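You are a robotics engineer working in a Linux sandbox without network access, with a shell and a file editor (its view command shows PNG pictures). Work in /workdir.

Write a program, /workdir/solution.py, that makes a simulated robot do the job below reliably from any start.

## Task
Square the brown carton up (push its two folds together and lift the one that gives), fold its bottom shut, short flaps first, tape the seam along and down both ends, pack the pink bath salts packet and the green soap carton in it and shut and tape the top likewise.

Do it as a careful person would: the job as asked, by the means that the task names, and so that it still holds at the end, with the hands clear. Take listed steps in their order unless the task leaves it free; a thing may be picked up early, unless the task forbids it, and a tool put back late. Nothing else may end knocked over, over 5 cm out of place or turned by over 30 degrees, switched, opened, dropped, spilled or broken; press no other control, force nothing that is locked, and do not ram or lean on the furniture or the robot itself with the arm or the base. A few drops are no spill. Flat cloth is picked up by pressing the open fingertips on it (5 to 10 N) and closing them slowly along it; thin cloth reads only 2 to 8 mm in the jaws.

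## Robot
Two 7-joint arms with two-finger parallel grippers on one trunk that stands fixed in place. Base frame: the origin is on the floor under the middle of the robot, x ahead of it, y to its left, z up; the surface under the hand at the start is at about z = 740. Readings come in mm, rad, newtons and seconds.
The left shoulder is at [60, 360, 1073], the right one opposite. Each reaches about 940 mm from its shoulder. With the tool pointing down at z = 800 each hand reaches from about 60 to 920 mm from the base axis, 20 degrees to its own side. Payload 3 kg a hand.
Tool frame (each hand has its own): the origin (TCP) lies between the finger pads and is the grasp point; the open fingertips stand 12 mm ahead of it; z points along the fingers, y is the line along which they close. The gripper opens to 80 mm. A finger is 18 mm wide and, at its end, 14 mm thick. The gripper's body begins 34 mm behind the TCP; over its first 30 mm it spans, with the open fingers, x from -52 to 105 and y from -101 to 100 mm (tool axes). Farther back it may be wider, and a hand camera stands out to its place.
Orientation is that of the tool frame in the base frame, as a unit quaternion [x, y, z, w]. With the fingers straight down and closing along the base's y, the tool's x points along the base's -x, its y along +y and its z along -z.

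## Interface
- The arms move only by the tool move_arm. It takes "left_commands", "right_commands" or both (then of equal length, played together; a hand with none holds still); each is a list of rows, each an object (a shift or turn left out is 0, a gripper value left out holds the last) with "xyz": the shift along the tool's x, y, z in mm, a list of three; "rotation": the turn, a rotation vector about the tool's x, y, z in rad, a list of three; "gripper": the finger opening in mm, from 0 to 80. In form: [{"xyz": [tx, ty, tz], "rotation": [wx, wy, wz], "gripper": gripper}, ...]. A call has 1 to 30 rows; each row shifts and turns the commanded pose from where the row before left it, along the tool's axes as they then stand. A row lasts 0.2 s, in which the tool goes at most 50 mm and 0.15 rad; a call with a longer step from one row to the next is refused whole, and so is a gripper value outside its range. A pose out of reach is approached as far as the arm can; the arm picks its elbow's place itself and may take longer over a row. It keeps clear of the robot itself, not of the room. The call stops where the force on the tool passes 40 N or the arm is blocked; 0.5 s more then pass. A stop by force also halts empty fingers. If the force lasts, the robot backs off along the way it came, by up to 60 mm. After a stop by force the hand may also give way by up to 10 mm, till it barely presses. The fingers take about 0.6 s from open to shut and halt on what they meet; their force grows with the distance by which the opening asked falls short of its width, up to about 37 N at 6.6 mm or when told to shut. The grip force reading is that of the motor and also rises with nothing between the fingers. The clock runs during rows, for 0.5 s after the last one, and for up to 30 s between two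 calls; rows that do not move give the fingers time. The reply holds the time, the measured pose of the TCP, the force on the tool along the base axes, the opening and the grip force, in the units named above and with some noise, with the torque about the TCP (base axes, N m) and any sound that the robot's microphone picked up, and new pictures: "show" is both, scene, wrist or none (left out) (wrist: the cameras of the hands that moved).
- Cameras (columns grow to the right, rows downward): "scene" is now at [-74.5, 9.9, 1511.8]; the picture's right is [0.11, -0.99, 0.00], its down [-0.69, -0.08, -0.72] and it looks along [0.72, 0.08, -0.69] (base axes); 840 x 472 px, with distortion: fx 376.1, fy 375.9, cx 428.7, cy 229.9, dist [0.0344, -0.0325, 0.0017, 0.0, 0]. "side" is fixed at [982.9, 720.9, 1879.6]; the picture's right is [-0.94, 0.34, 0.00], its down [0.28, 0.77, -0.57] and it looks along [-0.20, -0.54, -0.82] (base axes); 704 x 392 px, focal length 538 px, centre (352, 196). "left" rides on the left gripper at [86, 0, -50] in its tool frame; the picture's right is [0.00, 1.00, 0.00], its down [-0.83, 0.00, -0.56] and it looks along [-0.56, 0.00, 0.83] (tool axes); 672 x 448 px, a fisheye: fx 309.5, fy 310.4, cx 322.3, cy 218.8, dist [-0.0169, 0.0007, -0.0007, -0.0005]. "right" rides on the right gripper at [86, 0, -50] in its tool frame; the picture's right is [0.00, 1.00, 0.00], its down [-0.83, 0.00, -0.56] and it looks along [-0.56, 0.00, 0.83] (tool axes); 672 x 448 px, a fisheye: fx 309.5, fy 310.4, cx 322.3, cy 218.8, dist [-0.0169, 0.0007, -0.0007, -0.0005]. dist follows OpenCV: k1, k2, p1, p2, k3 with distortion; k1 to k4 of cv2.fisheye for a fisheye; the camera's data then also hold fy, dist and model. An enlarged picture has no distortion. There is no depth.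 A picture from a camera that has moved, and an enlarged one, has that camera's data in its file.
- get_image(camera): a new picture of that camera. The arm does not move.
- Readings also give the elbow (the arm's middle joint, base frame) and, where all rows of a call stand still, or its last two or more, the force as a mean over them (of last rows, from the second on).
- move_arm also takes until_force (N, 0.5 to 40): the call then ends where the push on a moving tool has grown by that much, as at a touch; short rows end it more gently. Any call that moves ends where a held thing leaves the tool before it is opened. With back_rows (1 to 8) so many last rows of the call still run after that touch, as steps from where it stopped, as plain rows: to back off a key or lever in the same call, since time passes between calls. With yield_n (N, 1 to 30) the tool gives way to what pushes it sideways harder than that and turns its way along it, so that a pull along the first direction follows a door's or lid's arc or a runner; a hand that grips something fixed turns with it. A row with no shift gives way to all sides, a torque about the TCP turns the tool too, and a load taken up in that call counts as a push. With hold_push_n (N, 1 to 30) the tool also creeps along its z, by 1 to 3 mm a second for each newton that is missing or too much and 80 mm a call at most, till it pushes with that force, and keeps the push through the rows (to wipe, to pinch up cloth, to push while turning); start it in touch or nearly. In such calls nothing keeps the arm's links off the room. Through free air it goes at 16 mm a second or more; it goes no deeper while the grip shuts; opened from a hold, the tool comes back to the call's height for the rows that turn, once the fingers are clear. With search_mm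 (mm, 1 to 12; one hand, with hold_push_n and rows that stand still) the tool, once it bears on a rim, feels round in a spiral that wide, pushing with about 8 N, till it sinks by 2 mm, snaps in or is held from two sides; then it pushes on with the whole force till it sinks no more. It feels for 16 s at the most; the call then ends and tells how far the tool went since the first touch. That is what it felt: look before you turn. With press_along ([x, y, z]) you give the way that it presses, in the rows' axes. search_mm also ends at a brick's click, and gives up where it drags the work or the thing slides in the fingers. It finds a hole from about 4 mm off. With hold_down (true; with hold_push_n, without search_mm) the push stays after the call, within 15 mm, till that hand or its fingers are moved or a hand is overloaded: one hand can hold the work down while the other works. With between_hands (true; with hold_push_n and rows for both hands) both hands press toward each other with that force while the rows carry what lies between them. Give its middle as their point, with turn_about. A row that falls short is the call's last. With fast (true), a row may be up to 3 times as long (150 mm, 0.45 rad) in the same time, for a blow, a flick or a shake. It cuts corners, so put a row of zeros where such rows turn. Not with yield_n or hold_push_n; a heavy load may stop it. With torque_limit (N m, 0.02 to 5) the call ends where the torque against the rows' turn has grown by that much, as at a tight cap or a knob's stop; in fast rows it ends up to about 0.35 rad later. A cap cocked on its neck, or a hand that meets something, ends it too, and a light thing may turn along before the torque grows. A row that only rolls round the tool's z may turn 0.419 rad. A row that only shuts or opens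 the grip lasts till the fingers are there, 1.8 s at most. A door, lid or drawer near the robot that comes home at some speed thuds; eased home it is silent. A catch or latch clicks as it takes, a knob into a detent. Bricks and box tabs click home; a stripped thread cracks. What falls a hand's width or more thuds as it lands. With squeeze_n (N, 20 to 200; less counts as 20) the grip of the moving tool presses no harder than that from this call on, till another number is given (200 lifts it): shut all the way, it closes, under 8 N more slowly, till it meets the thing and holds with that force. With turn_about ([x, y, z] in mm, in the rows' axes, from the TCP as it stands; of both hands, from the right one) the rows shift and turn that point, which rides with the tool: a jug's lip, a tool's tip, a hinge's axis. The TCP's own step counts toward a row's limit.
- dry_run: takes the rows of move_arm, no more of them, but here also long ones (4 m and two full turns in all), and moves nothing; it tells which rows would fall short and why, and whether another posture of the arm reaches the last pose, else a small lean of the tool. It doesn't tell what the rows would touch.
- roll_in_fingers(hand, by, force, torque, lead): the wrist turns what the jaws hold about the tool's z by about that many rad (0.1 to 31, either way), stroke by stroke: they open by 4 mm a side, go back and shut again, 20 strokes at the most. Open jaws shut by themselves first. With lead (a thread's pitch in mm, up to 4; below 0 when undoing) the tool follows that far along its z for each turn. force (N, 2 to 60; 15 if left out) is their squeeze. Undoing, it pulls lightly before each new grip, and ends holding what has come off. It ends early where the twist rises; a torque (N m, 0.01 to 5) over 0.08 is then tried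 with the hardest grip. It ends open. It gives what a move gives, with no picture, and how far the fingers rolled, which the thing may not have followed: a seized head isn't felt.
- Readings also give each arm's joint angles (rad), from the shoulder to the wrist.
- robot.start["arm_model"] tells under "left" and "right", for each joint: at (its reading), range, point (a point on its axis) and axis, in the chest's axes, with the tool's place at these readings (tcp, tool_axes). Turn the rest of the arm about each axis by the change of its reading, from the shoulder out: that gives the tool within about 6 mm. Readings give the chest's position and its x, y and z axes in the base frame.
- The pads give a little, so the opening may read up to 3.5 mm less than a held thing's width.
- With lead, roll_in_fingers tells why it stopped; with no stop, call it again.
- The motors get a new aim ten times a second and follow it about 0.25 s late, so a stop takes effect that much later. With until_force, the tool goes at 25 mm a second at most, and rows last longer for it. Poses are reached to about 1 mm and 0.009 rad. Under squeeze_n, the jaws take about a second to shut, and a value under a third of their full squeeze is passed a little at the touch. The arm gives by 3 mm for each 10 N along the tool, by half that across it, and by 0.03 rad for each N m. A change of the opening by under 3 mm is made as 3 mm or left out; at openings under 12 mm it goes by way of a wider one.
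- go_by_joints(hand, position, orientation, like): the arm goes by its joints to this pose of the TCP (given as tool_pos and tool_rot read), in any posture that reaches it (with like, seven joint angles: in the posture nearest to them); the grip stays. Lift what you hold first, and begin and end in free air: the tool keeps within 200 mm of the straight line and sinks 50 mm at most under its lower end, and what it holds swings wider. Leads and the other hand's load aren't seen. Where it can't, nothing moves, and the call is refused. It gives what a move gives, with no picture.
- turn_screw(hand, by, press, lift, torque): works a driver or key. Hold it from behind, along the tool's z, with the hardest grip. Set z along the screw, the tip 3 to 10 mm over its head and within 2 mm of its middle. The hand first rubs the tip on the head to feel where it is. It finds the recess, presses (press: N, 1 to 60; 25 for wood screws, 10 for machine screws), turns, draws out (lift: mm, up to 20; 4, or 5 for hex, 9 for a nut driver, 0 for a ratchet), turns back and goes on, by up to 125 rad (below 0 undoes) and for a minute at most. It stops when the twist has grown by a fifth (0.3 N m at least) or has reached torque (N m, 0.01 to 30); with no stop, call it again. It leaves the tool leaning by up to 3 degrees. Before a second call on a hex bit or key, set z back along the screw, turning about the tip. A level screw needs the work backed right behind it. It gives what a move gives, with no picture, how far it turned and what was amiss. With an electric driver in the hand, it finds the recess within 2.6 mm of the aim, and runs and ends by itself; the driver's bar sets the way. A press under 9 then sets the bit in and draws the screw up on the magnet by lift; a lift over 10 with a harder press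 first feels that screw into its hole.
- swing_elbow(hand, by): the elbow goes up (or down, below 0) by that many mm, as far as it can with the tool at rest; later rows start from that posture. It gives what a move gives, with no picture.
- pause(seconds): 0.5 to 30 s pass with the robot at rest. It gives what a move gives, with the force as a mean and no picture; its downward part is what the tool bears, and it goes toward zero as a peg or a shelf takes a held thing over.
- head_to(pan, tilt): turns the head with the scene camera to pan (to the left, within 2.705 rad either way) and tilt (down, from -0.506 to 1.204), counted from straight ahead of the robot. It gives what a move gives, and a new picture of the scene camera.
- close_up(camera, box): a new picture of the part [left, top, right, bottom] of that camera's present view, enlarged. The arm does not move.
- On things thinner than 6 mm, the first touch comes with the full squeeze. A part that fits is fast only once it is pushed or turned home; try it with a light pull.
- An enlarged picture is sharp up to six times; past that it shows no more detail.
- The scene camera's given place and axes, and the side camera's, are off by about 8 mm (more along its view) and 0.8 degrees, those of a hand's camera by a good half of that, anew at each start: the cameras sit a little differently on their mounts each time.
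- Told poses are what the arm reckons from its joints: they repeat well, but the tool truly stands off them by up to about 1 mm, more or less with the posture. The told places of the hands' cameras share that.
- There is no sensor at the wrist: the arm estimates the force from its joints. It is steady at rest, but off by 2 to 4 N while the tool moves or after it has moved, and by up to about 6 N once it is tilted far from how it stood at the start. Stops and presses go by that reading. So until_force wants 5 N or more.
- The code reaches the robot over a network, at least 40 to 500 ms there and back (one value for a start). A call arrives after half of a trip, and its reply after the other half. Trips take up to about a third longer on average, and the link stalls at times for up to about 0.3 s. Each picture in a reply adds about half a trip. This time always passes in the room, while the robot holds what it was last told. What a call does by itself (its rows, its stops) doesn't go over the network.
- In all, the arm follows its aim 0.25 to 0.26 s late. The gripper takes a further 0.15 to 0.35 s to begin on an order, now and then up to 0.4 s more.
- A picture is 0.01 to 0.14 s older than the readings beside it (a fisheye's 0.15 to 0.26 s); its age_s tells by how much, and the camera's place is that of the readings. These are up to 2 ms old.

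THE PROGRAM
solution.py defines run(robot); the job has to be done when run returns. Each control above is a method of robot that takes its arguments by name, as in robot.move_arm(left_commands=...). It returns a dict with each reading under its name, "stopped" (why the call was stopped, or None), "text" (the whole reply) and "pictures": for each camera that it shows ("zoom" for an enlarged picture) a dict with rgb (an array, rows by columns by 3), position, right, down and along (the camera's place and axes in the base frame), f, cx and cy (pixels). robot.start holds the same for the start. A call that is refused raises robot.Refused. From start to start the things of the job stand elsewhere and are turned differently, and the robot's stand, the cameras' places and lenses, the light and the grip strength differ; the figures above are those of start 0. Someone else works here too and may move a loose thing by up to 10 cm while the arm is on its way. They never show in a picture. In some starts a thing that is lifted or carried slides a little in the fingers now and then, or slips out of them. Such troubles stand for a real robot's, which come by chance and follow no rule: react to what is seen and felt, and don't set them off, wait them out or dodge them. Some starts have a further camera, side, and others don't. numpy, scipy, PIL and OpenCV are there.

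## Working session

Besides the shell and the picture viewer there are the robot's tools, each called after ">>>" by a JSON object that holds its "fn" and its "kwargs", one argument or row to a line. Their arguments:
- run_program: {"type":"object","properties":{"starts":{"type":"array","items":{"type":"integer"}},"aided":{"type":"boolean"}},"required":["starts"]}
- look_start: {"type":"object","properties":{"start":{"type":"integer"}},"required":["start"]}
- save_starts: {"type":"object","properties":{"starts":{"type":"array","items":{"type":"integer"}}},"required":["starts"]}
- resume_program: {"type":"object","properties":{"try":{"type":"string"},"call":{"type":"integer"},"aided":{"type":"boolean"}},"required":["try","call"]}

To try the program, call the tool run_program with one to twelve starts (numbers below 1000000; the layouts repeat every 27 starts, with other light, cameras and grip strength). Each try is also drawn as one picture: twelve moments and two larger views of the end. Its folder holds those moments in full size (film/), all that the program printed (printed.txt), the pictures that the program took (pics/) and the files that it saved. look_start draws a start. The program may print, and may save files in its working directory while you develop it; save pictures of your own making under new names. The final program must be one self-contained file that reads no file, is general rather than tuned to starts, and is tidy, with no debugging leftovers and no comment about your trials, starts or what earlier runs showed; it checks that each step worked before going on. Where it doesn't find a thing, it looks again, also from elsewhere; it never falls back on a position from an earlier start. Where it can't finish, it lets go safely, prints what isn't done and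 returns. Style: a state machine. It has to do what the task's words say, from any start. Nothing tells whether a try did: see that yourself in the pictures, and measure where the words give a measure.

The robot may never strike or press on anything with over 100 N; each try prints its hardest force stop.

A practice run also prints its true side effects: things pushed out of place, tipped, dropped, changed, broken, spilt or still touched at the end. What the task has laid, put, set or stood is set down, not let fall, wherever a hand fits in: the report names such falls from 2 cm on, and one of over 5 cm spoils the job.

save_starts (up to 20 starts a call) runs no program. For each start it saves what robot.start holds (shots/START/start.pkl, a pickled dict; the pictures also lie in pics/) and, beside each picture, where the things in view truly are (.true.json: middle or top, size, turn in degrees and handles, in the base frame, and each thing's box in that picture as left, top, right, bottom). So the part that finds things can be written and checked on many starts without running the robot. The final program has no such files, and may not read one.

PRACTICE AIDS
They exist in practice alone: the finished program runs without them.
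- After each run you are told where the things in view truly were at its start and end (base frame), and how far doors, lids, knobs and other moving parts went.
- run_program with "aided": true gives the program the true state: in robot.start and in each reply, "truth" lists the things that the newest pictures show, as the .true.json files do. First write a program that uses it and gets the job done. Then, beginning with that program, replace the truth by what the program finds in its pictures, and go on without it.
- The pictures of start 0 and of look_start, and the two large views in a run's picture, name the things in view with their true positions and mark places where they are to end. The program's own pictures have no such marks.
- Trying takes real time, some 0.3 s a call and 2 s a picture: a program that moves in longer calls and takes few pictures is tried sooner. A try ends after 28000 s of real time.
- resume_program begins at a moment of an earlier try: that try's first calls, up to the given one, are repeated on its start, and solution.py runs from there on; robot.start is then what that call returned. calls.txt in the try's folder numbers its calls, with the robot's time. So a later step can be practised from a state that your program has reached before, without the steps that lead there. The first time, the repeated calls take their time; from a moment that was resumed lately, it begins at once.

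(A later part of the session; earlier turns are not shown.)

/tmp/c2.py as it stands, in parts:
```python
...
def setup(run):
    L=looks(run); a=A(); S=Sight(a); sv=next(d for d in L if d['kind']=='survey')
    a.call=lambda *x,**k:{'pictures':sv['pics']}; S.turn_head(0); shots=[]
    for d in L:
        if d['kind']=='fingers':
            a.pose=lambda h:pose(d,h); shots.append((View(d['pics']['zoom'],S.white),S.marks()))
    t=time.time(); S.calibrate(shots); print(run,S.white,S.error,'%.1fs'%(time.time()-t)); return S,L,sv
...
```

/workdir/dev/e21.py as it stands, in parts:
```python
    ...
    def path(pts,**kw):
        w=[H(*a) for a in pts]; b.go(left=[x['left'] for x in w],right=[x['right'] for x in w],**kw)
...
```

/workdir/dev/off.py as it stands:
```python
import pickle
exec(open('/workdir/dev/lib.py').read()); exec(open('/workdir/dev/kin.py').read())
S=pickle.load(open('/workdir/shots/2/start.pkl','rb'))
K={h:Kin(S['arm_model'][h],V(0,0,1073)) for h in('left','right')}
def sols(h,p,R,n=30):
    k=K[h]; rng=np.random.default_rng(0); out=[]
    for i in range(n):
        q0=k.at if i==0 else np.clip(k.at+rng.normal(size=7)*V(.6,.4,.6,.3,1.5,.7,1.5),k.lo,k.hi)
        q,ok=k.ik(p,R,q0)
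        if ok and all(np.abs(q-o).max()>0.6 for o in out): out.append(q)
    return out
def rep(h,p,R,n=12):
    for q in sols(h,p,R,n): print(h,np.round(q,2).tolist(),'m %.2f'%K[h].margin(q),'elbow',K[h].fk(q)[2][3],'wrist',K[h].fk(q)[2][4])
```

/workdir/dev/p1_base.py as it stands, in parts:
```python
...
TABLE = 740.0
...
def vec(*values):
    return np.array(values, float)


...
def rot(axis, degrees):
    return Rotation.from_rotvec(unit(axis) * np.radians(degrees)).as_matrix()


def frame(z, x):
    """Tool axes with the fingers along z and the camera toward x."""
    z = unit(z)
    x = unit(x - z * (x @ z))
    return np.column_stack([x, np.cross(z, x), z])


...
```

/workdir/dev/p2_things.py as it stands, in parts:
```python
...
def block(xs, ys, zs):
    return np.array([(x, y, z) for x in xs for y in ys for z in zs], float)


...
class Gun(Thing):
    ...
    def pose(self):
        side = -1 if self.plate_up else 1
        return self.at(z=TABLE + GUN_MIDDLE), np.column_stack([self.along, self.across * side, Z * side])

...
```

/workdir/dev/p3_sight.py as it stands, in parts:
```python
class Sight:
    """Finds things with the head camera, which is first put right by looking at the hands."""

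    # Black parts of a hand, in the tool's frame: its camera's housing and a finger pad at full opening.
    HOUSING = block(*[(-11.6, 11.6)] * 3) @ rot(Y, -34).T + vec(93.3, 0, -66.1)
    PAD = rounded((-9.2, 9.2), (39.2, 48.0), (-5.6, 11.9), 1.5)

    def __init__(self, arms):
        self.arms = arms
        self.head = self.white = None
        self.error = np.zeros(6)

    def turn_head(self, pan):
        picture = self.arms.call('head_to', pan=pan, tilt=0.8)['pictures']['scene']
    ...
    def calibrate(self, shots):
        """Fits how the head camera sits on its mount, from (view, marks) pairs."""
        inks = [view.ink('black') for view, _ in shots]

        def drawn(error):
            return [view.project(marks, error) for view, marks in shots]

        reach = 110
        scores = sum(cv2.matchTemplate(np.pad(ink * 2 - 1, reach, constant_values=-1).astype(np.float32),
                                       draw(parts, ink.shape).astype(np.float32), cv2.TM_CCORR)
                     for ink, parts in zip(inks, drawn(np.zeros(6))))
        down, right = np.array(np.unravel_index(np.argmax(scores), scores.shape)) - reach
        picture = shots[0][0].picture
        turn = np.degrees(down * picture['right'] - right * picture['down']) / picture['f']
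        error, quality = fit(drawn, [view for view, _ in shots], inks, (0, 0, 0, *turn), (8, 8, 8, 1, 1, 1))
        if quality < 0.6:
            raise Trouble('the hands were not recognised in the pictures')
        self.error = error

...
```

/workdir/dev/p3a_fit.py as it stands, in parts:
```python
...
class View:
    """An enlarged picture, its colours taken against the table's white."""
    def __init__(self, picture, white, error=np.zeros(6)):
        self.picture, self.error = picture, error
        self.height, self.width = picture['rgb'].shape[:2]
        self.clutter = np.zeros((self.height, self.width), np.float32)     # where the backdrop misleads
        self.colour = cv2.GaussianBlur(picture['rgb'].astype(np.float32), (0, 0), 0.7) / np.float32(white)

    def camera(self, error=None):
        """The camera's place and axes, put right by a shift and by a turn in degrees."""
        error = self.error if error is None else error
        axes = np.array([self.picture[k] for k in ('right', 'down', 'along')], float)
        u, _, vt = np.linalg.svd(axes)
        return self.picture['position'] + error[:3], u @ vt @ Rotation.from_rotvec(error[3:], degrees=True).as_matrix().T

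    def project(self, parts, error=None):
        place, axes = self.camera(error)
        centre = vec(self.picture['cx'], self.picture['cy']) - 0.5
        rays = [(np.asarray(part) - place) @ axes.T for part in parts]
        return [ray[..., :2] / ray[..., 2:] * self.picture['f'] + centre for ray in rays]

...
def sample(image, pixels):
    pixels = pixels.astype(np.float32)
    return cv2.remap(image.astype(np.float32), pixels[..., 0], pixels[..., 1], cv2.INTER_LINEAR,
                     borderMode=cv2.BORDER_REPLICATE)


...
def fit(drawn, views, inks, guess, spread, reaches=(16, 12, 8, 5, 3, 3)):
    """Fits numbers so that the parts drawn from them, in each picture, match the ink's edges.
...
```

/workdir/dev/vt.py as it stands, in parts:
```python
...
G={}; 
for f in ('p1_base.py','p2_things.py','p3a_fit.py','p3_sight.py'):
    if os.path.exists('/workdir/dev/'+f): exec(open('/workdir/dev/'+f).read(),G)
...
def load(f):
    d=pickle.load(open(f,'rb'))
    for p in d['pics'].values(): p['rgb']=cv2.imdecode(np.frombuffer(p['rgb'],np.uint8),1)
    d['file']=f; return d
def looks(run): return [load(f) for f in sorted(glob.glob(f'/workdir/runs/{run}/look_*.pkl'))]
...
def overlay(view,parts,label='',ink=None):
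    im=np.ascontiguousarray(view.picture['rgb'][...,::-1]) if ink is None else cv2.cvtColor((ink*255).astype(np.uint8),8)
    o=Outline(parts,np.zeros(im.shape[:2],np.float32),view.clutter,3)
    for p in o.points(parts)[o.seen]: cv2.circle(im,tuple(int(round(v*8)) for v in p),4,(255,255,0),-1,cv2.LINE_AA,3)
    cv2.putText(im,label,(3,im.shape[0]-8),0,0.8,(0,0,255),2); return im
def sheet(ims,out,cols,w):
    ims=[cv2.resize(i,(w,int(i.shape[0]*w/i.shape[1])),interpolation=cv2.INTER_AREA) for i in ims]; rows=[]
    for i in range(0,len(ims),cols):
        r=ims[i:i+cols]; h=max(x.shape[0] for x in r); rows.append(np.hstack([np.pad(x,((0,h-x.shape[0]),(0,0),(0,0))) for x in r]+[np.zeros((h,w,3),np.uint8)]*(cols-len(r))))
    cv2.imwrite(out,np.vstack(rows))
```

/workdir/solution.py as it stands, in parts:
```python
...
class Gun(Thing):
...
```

```bash
cd /workdir; ls runs | tail -8; ls runs/044_start1 | head -80 | tr '\n' ' '; ls shots/0 shots/0/pics; cat dev/lay.py; cat dev/sim.py
```

```text
039_start2
040_start2
041_start2
042_start2
043_start2
044_start0
044_start1
044_start8
calls.txt film film.png look_004.pkl look_006.pkl look_008.pkl look_011.pkl look_012.pkl look_013.pkl look_014.pkl look_015.pkl look_018.pkl look_028.pkl look_031.pkl look_041.pkl look_044.pkl look_053.pkl look_069.pkl look_079.pkl look_088.pkl look_097.pkl look_105.pkl look_106.pkl look_108.pkl look_116.pkl look_118.pkl look_130.pkl look_148.pkl look_159.pkl look_166.pkl look_176.pkl look_183.pkl look_184.pkl look_187.pkl look_193.pkl look_201.pkl look_204.pkl look_210.pkl look_219.pkl look_228.pkl look_238.pkl look_246.pkl look_247.pkl look_249.pkl look_257.pkl look_259.pkl look_271.pkl look_289.pkl pics printed.txt solution.py state_000.pkl state_015.pkl state_028.pkl state_041.pkl state_051.pkl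 state_053.pkl state_069.pkl state_077.pkl state_088.pkl state_095.pkl state_105.pkl state_113.pkl state_140.pkl state_148.pkl state_157.pkl state_166.pkl state_174.pkl state_183.pkl state_200.pkl state_217.pkl state_228.pkl state_236.pkl state_246.pkl state_254.pkl state_281.pkl shots/0:
pics
start.pkl

shots/0/pics:
000_left.json
000_left.png
000_left.true.json
000_right.json
000_right.png
000_right.true.json
000_scene.json
000_scene.png
000_scene.true.json
000_side.json
000_side.png
000_side.true.json
exec(open('/workdir/dev/off.py').read())
import json
tiles=[]
for s in range(27):
    S=pickle.load(open(f'/workdir/shots/{s}/start.pkl','rb')); T={}
    for c in S['pictures']:
        j=json.load(open(f'/workdir/shots/{s}/pics/000_{c}.true.json'))
        for t in (j if isinstance(j,list) else j.get('things',j.get('truth'))): T[t['name']]=t
    cam=S['pictures']['scene']; k=4.5
    xs,ys=np.meshgrid(1150-np.arange(180)*k,500-np.arange(290)*k,indexing='ij')
    uv=project(cam,np.c_[xs.ravel(),ys.ravel(),np.full(xs.size,740)]).astype(np.float32)
    im=cv2.remap(cam['rgb'],uv[:,0].reshape(xs.shape),uv[:,1].reshape(xs.shape),cv2.INTER_LINEAR).copy()
    px=lambda x,y:(int((500-y)/k),int((1150-x)/k))
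    for y,col in((360,(0,0,255)),(-360,(255,0,0))): cv2.circle(im,px(60,y),int(805/k),col,1)
    cv2.putText(im,str(s),(2,175),0,0.6,(255,255,0),2); tiles.append(im)
    o=[s]
    for n in('pink bath salts packet','green soap carton'):
        t=T.get(n)
        if t is None: o.append('?'); continue
        v=V(*t['centre'][:2])-V(60,360); a=(t['yaw']-np.degrees(np.arctan2(v[1],v[0]))+90)%180-90
        o.append('r%.0f a%.0f'%(np.linalg.norm(v),a))
    print(*o,'side' in S['pictures'],end=' | ')
tiles+=[tiles[0]*0]*3
cv2.imwrite('/tmp/m.png',np.vstack([np.hstack(tiles[i:i+5]) for i in range(0,30,5)])[:,:,::-1])
# kinematic dry run of the truth-mode program: checks code paths and reach only
import sys,pickle,json,os,numpy as np
from scipy.spatial.transform import Rotation as Rot
os.chdir('/tmp'); G={'__name__':'__main__'}; exec(open('/workdir/solution.py').read(),G)
class Fake:
    class Refused(Exception): pass
    def __init__(s,n):
        S=pickle.load(open(f'/workdir/shots/{n}/start.pkl','rb')); s.start=S; s.r={k:v for k,v in S.items() if k!='pictures'}; s.T={}; s.n=0; s.worst={}
        for c in S['pictures']:
            j=json.load(open(f'/workdir/shots/{n}/pics/000_{c}.true.json'))
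            for t in (j if isinstance(j,list) else j.get('things',j.get('truth'))): s.T[t['name']]=t
        s.K={h:G['Kinematics'](S['arm_model'][h],np.array(S['chest position']),np.eye(3)) for h in('left','right')}
    def go_by_joints(s,hand,position,orientation,like):
        s.r[hand+'_joint angles']=np.array(like); return dict(s.r,stopped=None,text='')
    def move_arm(s,**a):
        s.n+=1; rows=0
        for h in('left','right'):
            if h+'_commands' not in a: continue
            p=np.array(s.r[h+'_tool_pos']); R=Rot.from_quat(s.r[h+'_tool_rot']).as_matrix(); q=np.array(s.r[h+'_joint angles']); C=a[h+'_commands']; rows=len(C)
            for i,row in enumerate(C):
                assert np.linalg.norm(row.get('xyz',0))<=50 and np.linalg.norm(row.get('rotation',0))<=.15
                p=p+R@np.array(row.get('xyz',[0,0,0])); R=R@Rot.from_rotvec(row.get('rotation',[0,0,0])).as_matrix()
                if 'gripper' in row: s.r[h+'_opening']=row['gripper'] or {'take_gun':22,'pack':52,'clear_space':52}.get(G['STATE'][0],3)
                if i%4==3 or i==len(C)-1:
                    q2=s.K[h].inverse((p,R),q); m=s.K[h].margin(q2); k=(G['STATE'][0],h)
                    if m<s.worst.get(k,(9,))[0]: s.worst[k]=(m,s.n,p.round(),None if q2 is None else int(np.minimum(q2-s.K[h].low,s.K[h].high-q2).argmin()+1))
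                    if q2 is not None: q=q2
            s.r[h+'_tool_pos']=p; s.r[h+'_tool_rot']=Rot.from_matrix(R).as_quat(); s.r[h+'_joint angles']=q
        s.r['time']+=0.2*rows+0.7
        return dict(s.r,stopped=None,text='')
class Sight:
    def __init__(s,arms): s.arms=arms
    def survey(s):
        T=s.arms.robot.T; t=T.get('brown carton')
        if t: c=np.array(t['centre'])+G['heading'](t['yaw'])*75; yaw=t['yaw']
        else:
            a,b=(np.array(T['brown carton '+n]['centre']) for n in('left wall','back wall')); yaw=G['bearing'](b-a); c=b-G['heading'](yaw)*75
        pk={n:next(G['Packet'](*t['centre'][:2],t['yaw'],G['PACKETS'][n]) for k,t in T.items() if k.startswith(n)) for n in G['PACKETS']}
        g=T.get('red tape gun',{'centre':c+[40,-330,0],'yaw':10}); return G['Carton'](c[0],c[1],yaw),pk,G['Gun'](*g['centre'][:2],g['yaw']),G['Room'](min(c[0]-160,555),max(c[0]+220,830),g['centre'][1]+1000)
    def carton(s,e): return e
    def packet(s,n,e,h=None): return e
    def gun(s,e,h=None): return e
    def gun_in_hand(s,e): return e
    def __getattr__(s,n): return lambda *a,**k:True
G['Sight']=Sight
import io,contextlib
for n in map(int,sys.argv[1:]):
    f=Fake(n); o=io.StringIO()
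    with contextlib.redirect_stdout(o): G['run'](f)
    t=o.getvalue(); print(n,'calls',f.n,'t%.0f'%f.r['time'],'moved',t.count('clear_space')-1,t[t.find('TROUBLE')-330:].strip() if 'TROUBLE' in t else '',*['| %s %s %.2f #%d %s j%s'%(*k,*v) for k,v in f.worst.items() if v[0]<0.12])
```

View /workdir/start0/pics/000_scene.png

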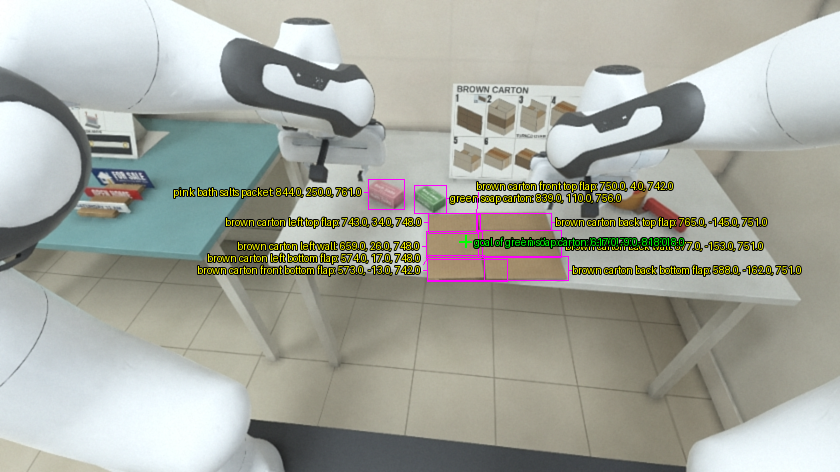

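```bash
cd /workdir/dev; python3 - <<'E'
import re
s=open('p3_sight.py').read()
s=s.replace("block(*[(-11.6, 11.6)] * 3) @ rot(Y, -34).T + vec(93.3, 0, -66.1)","block(*[(-11.65, 11.65)] * 3) @ rot(Y, -34).T + vec(93.0, 0, -65.9)").replace("(39.2, 48.0), (-5.6, 11.9)","(40.5, 50.0), (-5.3, 11.3)")
open('p3_sight.py','w').write(s)
E
cat > /tmp/a.py <<'E'
import sys; sys.path.insert(0,'/workdir/dev')
from vt import *
ims=[]
for run in ('044_start0','044_start1','044_start8'):
    L=looks(run); sv=next(d for d in L if d['kind']=='survey')
    ims+=[sv['pics']['scene']['rgb'][...,::-1],sv['pics']['zoom']['rgb'][...,::-1]]
sheet(ims,'/tmp/m.png',2,840)
E
python3 /tmp/a.py; python3 /tmp/c2.py 044_start1 044_start8 | awk '{print}' | head -60
```

```text
044_start1 [202. 199. 189.] [-6.66  0.01 -0.72 -0.02 -0.42  0.23] 0.1s
012 brown d -0.8 0.2 -0.3 q0.99 flat c90.0 L[0. 0.] S[0. 0.] | c90.0 L[0. 0.] S[0. 0.] 0.1s
013 red d 1.1 0.7 0.1 q0.81  |  0.0s
014 pink d 0.2 0.3 -0.3 q1.00  |  0.1s
015 green d 0.1 -0.3 2.0 q0.71  |  0.1s
044 carto d -0.8 0.3 -0.3 q0.97 flat c90.0 L[0. 0.] S[0. 0.] | c90.0 L[0. 0.] S[0. 0.] 0.1s
053 carto d -0.4 0.2 -0.5 q0.99 flat c90.0 L[0. 0.] S[0. 0.] | c90.0 L[0. 0.] S[0. 0.] 0.1s
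069 carto d 1.5 -6.7 0.2 q1.00 lying c85.4 L[0. 0.] S[0. 0.] | c90.0 L[0. 0.] S[0. 0.] 0.2s
079 carto d 3.5 -1.3 0.2 q0.97 down c88.8 L[0. 3.] S[-0.  1.] | c90.0 L[0. 0.] S[0. 0.] 0.2s
088 carto d 2.9 -1.2 0.1 q0.92 down c89.0 L[-1.  3.] S[85. 85.] | c90.0 L[0. 0.] S[85 85] 0.2s
097 carto d 4.3 -1.0 0.3 q0.93 down c87.0 L[-2.  0.] S[86. 85.] | c90.0 L[0. 0.] S[85 85] 0.2s
105 carto d 3.5 -1.0 0.6 q0.86 down c87.2 L[44. 44.] S[86. 85.] | c90.0 L[47 47] S[85 85] 0.2s
118 carto d 0.7 0.1 0.7 q0.86 down c87.2 L[44. 44.] S[86. 85.] | c87.7 L[44. 44.] S[88. 88.] 0.2s
130 carto d 224.8 -52.3 -4.0 q0.18 down c89.5 L[44. 40.] S[88. 88.] | c87.7 L[90. 90.] S[90. 90.] 0.2s
148 carto d 5.0 -0.4 0.2 q0.92 down c87.0 L[90. 87.] S[90. 90.] | c90.0 L[90 90] S[90 90] 0.2s
159 carto d 0.7 0.2 0.3 q0.97 up c92.2 L[1. 2.] S[0. 4.] | c90.0 L[0. 0.] S[0. 0.] 0.2s
166 carto d 0.7 0.3 -0.0 q0.90 up c92.9 L[-26. -25.] S[0. 4.] | c90.0 L[-27 -27] S[0. 0.] 0.2s
176 carto d 1.5 1.5 -0.3 q0.96 up c92.4 L[-24. -39.] S[0. 1.] | c90.0 L[-27 -27] S[0. 0.] 0.2s
183 carto d 1.4 4.0 0.5 q0.93 up c92.5 L[-27. -22.] S[-8. -9.] | c90.0 L[-27 -27] S[-12 -12] 0.2s
193 carto d 1.1 0.8 0.5 q0.95 up c92.5 L[-27. -26.] S[-9. -9.] | c87.7 L[-26. -26.] S[ -9. -10.] 0.2s
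210 carto d 1.1 0.1 0.5 q0.93 up c92.4 L[-26. -39.] S[-9. -9.] | c87.7 L[-26. -26.] S[ -9. -10.] 0.2s
219 carto d 1.3 3.1 0.5 q0.93 up c92.4 L[-26. -39.] S[-9. -9.] | c90.0 L[-26. -26.] S[ -9. -10.] 0.2s
228 carto d 1.6 3.7 0.5 q0.91 up c92.5 L[-27. -23.] S[85. 85.] | c90.0 L[-26. -26.] S[85 85] 0.2s
238 carto d 0.6 0.1 -0.0 q0.77 up c93.5 L[-25. -26.] S[85. 85.] | c90.0 L[-26. -26.] S[85 85] 0.2s
246 carto d 0.5 -1.1 0.1 q0.76 up c92.4 L[48. 41.] S[85. 85.] | c90.0 L[47 47] S[85 85] 0.2s
259 carto d 2.5 -1.7 0.1 q0.76 up c92.4 L[48. 41.] S[85. 85.] | c88.4 L[44. 43.] S[88. 88.] 0.2s
271 carto d -5.2 1.5 0.5 q0.70 up c91.1 L[83. 83.] S[88. 88.] | c88.4 L[90. 90.] S[90. 90.] 0.2s
289 carto d 2.0 -0.3 -0.0 q0.81 up c92.0 L[88. 90.] S[90. 90.] | c90.0 L[90 90] S[90 90] 0.2s
044_start8 [202. 201. 194.] [-5.19  2.84 -0.81  0.15 -0.07  0.49] 0.1s
013 brown d -0.6 -0.1 0.4 q0.99 flat c90.0 L[0. 0.] S[0. 0.] | c90.0 L[0. 0.] S[0. 0.] 0.1s
014 red d 1.7 0.2 0.6 q0.73  |  0.1s
015 pink d -1.2 0.7 0.4 q1.00  |  0.1s
016 green d -1.8 -1.0 -0.0 q0.49  |  0.1s
046 carto d -0.5 -0.1 0.4 q0.96 flat c90.0 L[0. 0.] S[0. 0.] | c90.0 L[0. 0.] S[0. 0.] 0.1s
054 carto d -0.1 0.1 0.3 q0.97 flat c90.0 L[0. 0.] S[0. 0.] | c90.0 L[0. 0.] S[0. 0.] 0.1s
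070 carto d -0.2 -6.8 -0.1 q1.00 lying c85.3 L[0. 0.] S[0. 0.] | c90.0 L[0. 0.] S[0. 0.] 0.2s
080 carto d 0.7 -0.9 0.5 q1.00 down c89.1 L[0. 2.] S[0. 1.] | c90.0 L[0. 0.] S[0. 0.] 0.2s
089 carto d 1.8 -1.5 0.3 q0.94 down c88.6 L[-1.  2.] S[85. 85.] | c90.0 L[0. 0.] S[85 85] 0.2s
098 carto d 3.4 -0.9 0.3 q0.91 down c87.0 L[-1.  0.] S[85. 85.] | c90.0 L[0. 0.] S[85 85] 0.2s
106 carto d 1.3 -0.7 0.2 q0.97 down c88.6 L[42. 42.] S[85. 85.] | c90.0 L[47 47] S[85 85] 0.2s
119 carto d 0.1 -0.3 0.2 q0.97 down c88.6 L[42. 42.] S[85. 85.] | c88.8 L[42. 42.] S[87. 88.] 0.2s
131 carto d 266.0 -28.0 16.5 q0.05 down c90.4 L[42. 42.] S[87. 88.] | c88.8 L[90. 90.] S[90. 90.] 0.2s
149 carto d 1.8 -0.3 0.6 q0.92 down c88.4 L[90. 90.] S[90. 90.] | c90.0 L[90 90] S[90 90] 0.2s
```

View /tmp/m.png

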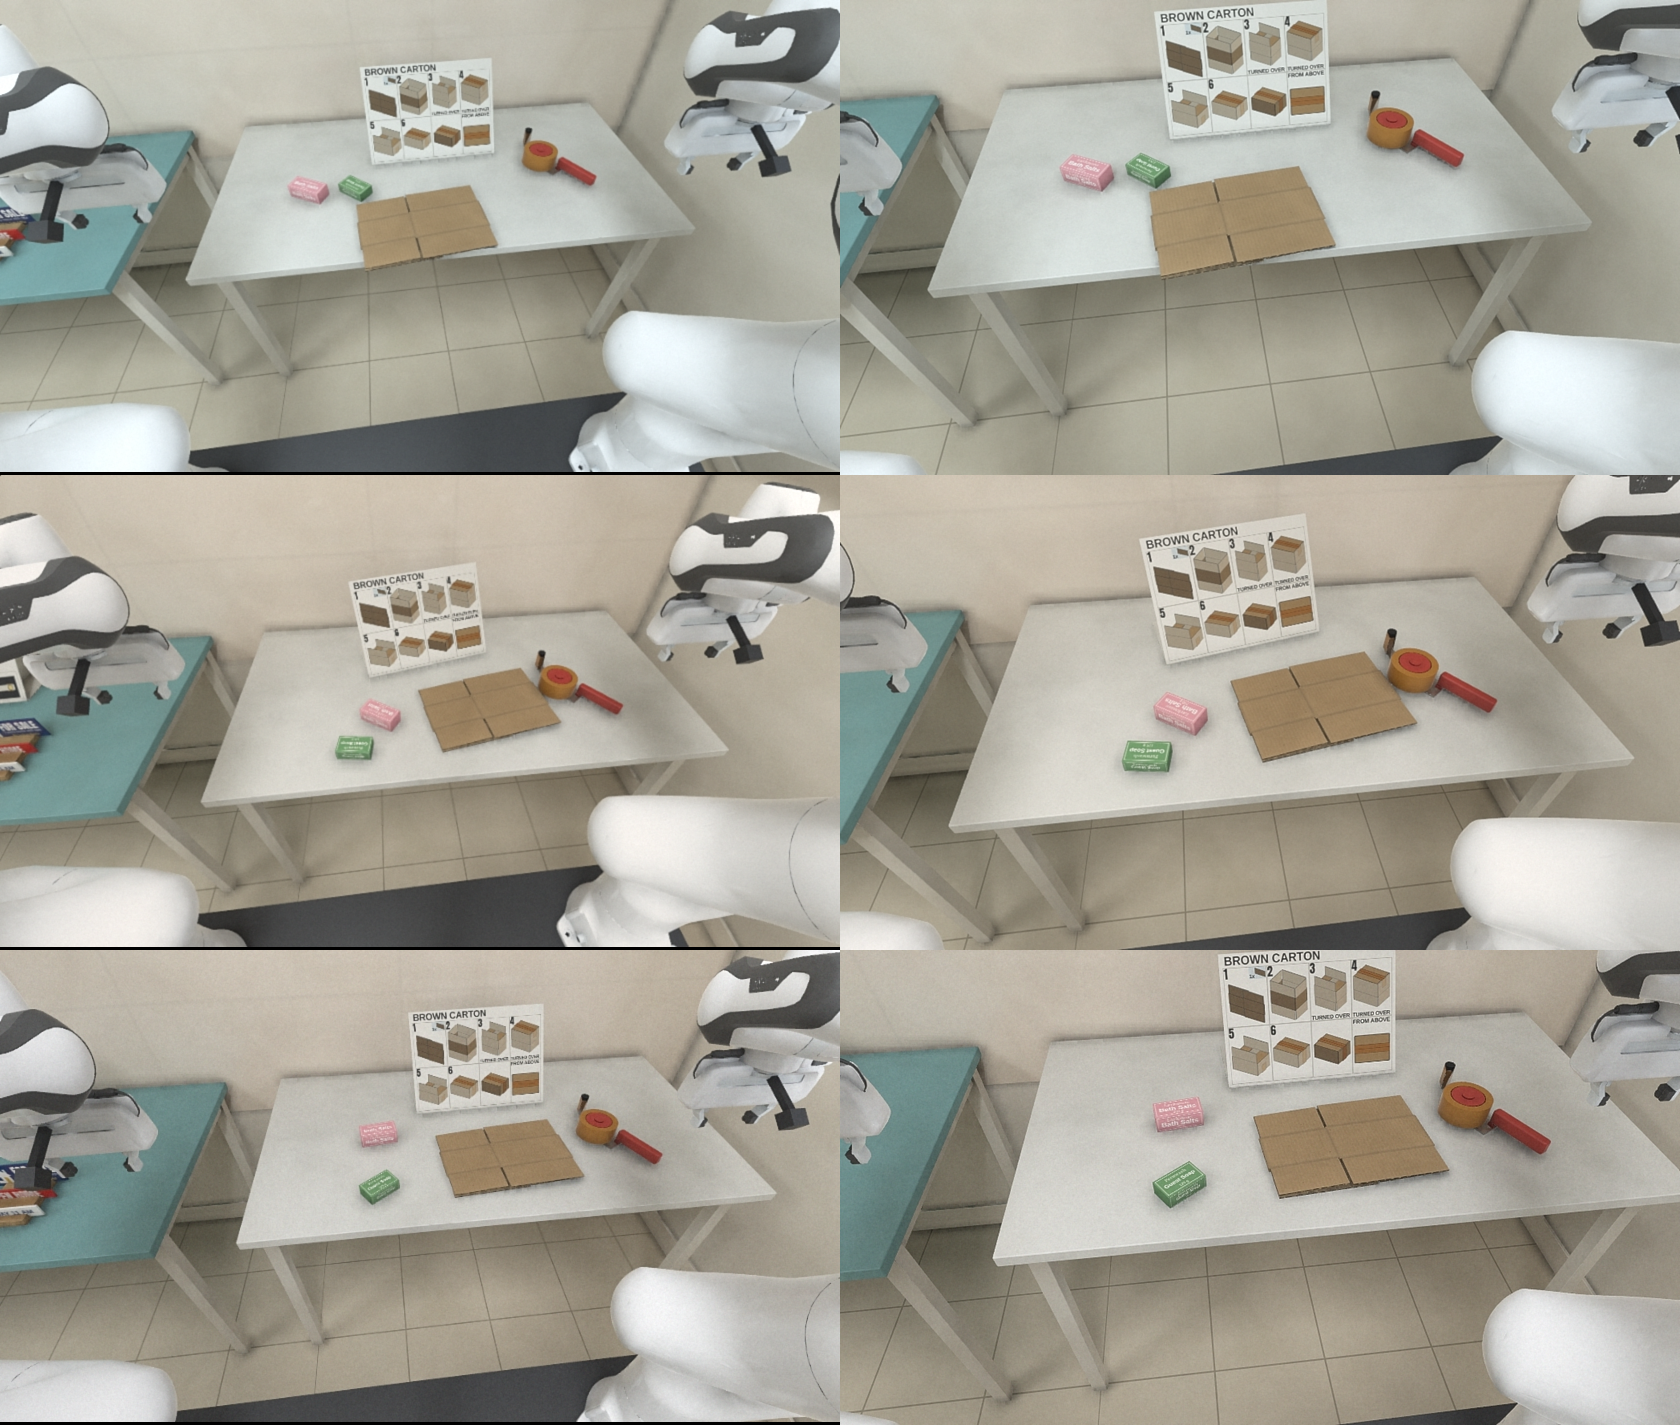

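```bash
cd /workdir/dev; cat > /tmp/a.py <<'E'
import sys; sys.path.insert(0,'/workdir/dev')
from vt import *
ims=[]
L=looks('044_start1')
for d in L:
    if d['kind']=='held' : ims+=[d['pics']['zoom']['rgb'][...,::-1],d['pics']['right']['rgb'][...,::-1]]
    if d['file'][-7:-4] in('148','289','210','219'): ims+=[d['pics']['zoom']['rgb'][...,::-1]]
sheet(ims,'/tmp/m.png',4,480)
E
python3 /tmp/a.py
```

```text
(no output)
```

View /tmp/m.png

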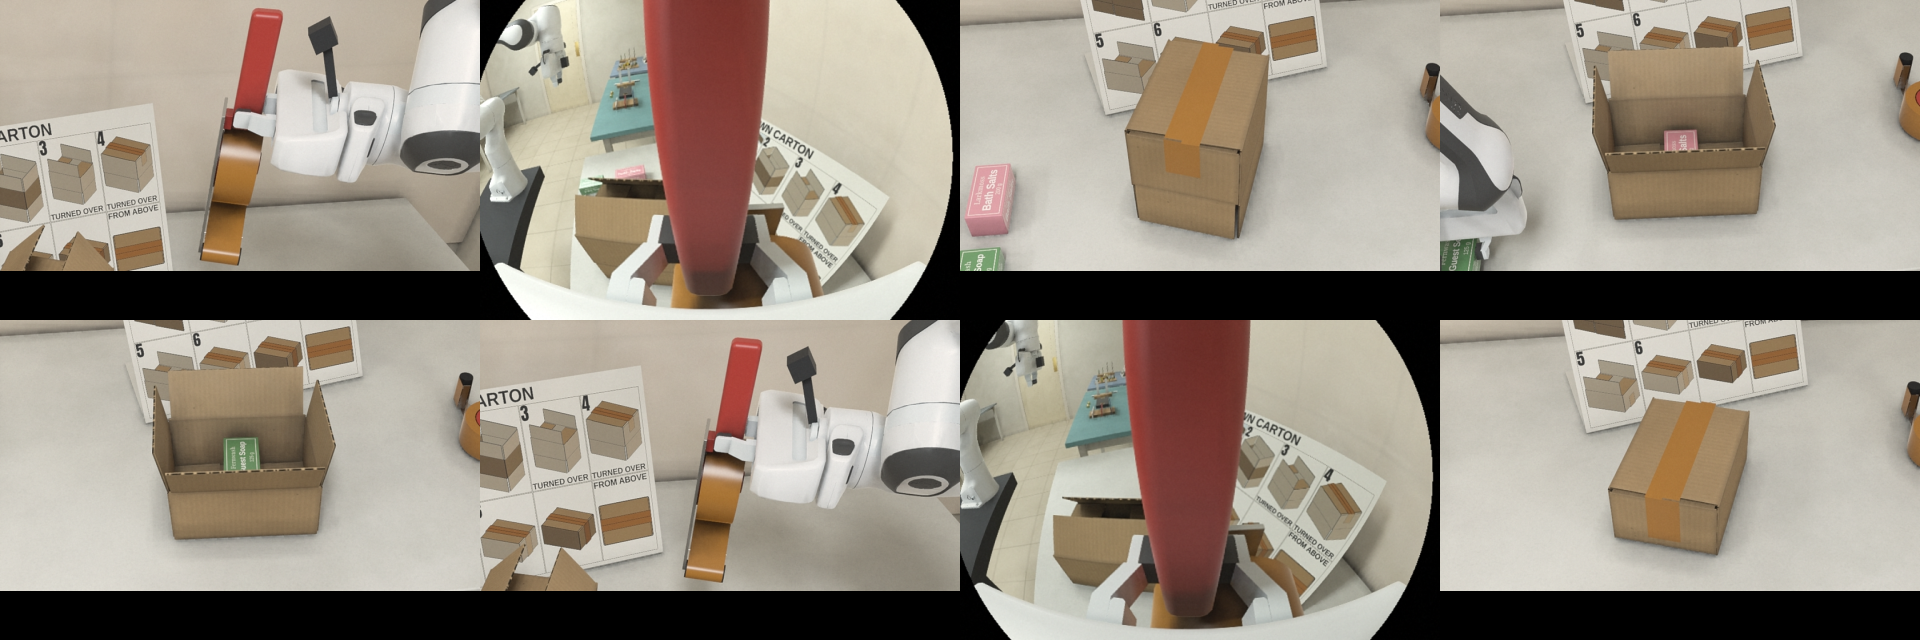

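```bash
cd /workdir/dev; python3 - <<'E'
s=open('p3a_fit.py').read()
s=s.replace('''        """The camera's place and axes, put right by a shift and by a turn in degrees."""
        error = self.error if error is None else error
        axes = np.array([self.picture[k] for k in ('right', 'down', 'along')], float)
        u, _, vt = np.linalg.svd(axes)
        return self.picture['position'] + error[:3], u @ vt @ Rotation.from_rotvec(error[3:], degrees=True).as_matrix().T
''','''        """The camera's place and axes, put right by a shift and a turn in its own frame."""
        error = self.error if error is None else error
        turn = Rotation.from_rotvec(error[3:], degrees=True).as_matrix()
        return self.picture['position'] + error[:3] @ self.axes, turn.T @ self.axes
''')
s=s.replace('''        self.height, self.width = picture['rgb'].shape[:2]
''','''        self.axes = Rotation.from_matrix([picture[k] for k in ('right', 'down', 'along')]).as_matrix()
        self.height, self.width = picture['rgb'].shape[:2]
''')
open('p3a_fit.py','w').write(s)
s=open('p3_sight.py').read()
s=s.replace('''        picture = shots[0][0].picture
        turn = np.degrees(down * picture['right'] - right * picture['down']) / picture['f']
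''','''        turn = np.degrees(vec(down, -right, 0)) / shots[0][0].picture['f']
''')
open('p3_sight.py','w').write(s)
E
cat > /tmp/a.py <<'E'
import sys; sys.path.insert(0,'/workdir/dev'); sys.path.insert(0,'/tmp')
from c2 import *
ims=[]
for run in ('044_start1','044_start8'):
  S,L,sv=setup(run)
  for d in L:
    if d['kind']=='held':
        v=View(d['pics']['zoom'],S.white,S.error); o,H=d['e']; p,R=pose(d,'right')
        def parts(n): 
            T=R@rot(Y,n[2]); return [(q@H.T+o)@T.T+p+R@vec(n[0],0,n[1]) for q in (Gun.HANDLE,Gun.ROLL,Gun.ROLLER)]
        ink=v.ink('gun'); n,q=fit(lambda n:[v.project(parts(n))],[v],[ink],(0,0,0),(8,5,5)); print(n,q)
        ims+=[overlay(v,v.project(parts(n*0))),overlay(v,v.project(parts(n)),ink=ink)]
sheet(ims[:4],'/tmp/m.png',2,840)
# room
for s in range(27):
    pass
E
python3 /tmp/a.py
```

```text
044_start1 [202. 199. 189.] [ 0.78  5.24 -4.1   0.42 -0.18 -0.14] 0.1s
[-0.29  1.17 -0.27] 0.7165354330708661
[-0.04  0.05 -0.31] 0.7020408163265306
044_start8 [202. 201. 194.] [-2.2   4.51 -3.25  0.05 -0.45 -0.24] 0.1s
[ 1.69  1.17 -0.52] 0.5894308943089431
```

View /tmp/m.png

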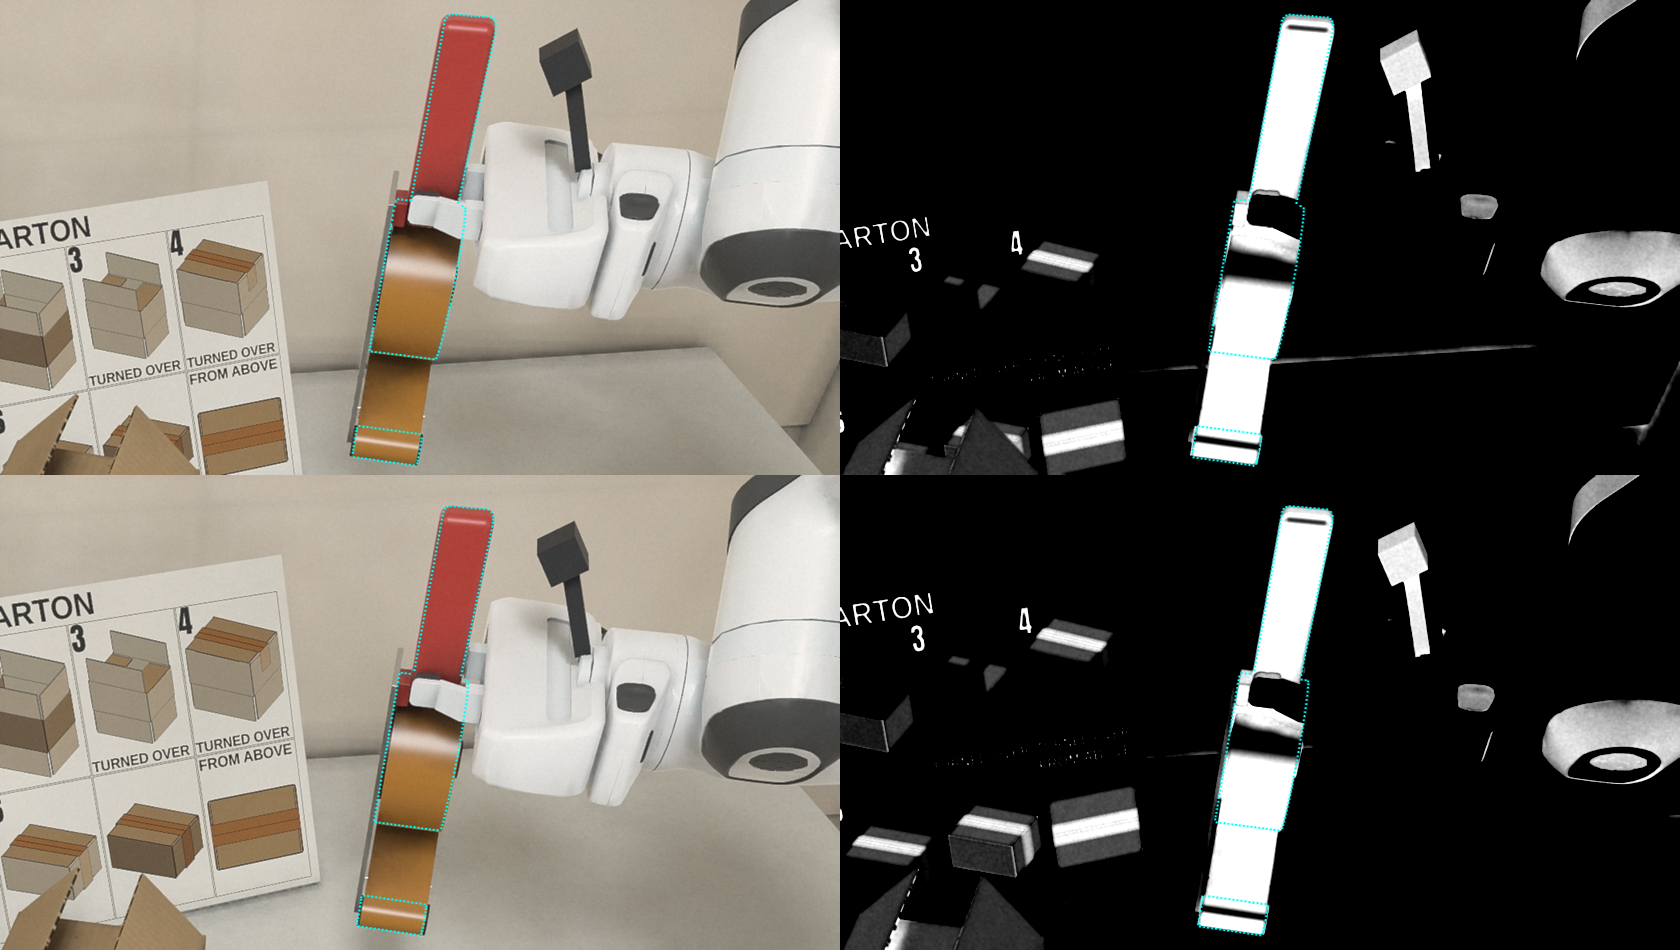

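```bash
cd /workdir/dev; cat > /tmp/a.py <<'E'
import sys; sys.path.insert(0,'/workdir/dev')
from vt import *
ims=[]
for s in range(30):
    S=pickle.load(open(f'/workdir/shots/{s}/start.pkl','rb')); p=dict(S['pictures']['scene'])
    K=np.array([[p['f'],0,p['cx']],[0,p['fy'],p['cy']],[0,0,1]]); K2=K.copy(); K2[1,1]=p['f']
    p['rgb']=cv2.undistort(p['rgb'],K,np.array(p['dist']),None,K2)
    class A: pass
    a=A(); a.call=lambda *x,**k:{'pictures':{'scene':p}}; si=Sight(a); si.turn_head(0); v=View(p,si.white)
    xs,ys=np.arange(300,1100,4),np.arange(-450,700,4)
    px=v.project([block(xs,ys,(TABLE,)).reshape(len(xs),len(ys),3)])[0]
    plan=sample(v.ink('table'),px)
    prof=plan[:,(ys>-350)&(ys<300)].mean(1); near=xs[np.argmax(prof>0.35)]+20
    prof2=plan[(xs>near+10)&(xs<near+200)].mean(0); left=ys[np.argmax((prof2<0.4)&(ys>300))]
    im=np.hstack([sample(p['rgb'],px).astype(np.uint8)[...,::-1],cv2.cvtColor((plan*255).astype(np.uint8),8)])
    im[(near-300)//4]=(0,0,255); im[:,(left+450)//4]=(0,0,255); im=np.ascontiguousarray(im[::-1,::-1]); cv2.putText(im,'%d %d %d'%(s,near,left),(2,15),0,0.6,(0,0,255),2); ims.append(im)
sheet(ims,'/tmp/m.png',4,480)
E
python3 /tmp/a.py
```

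```text
(no output)
```

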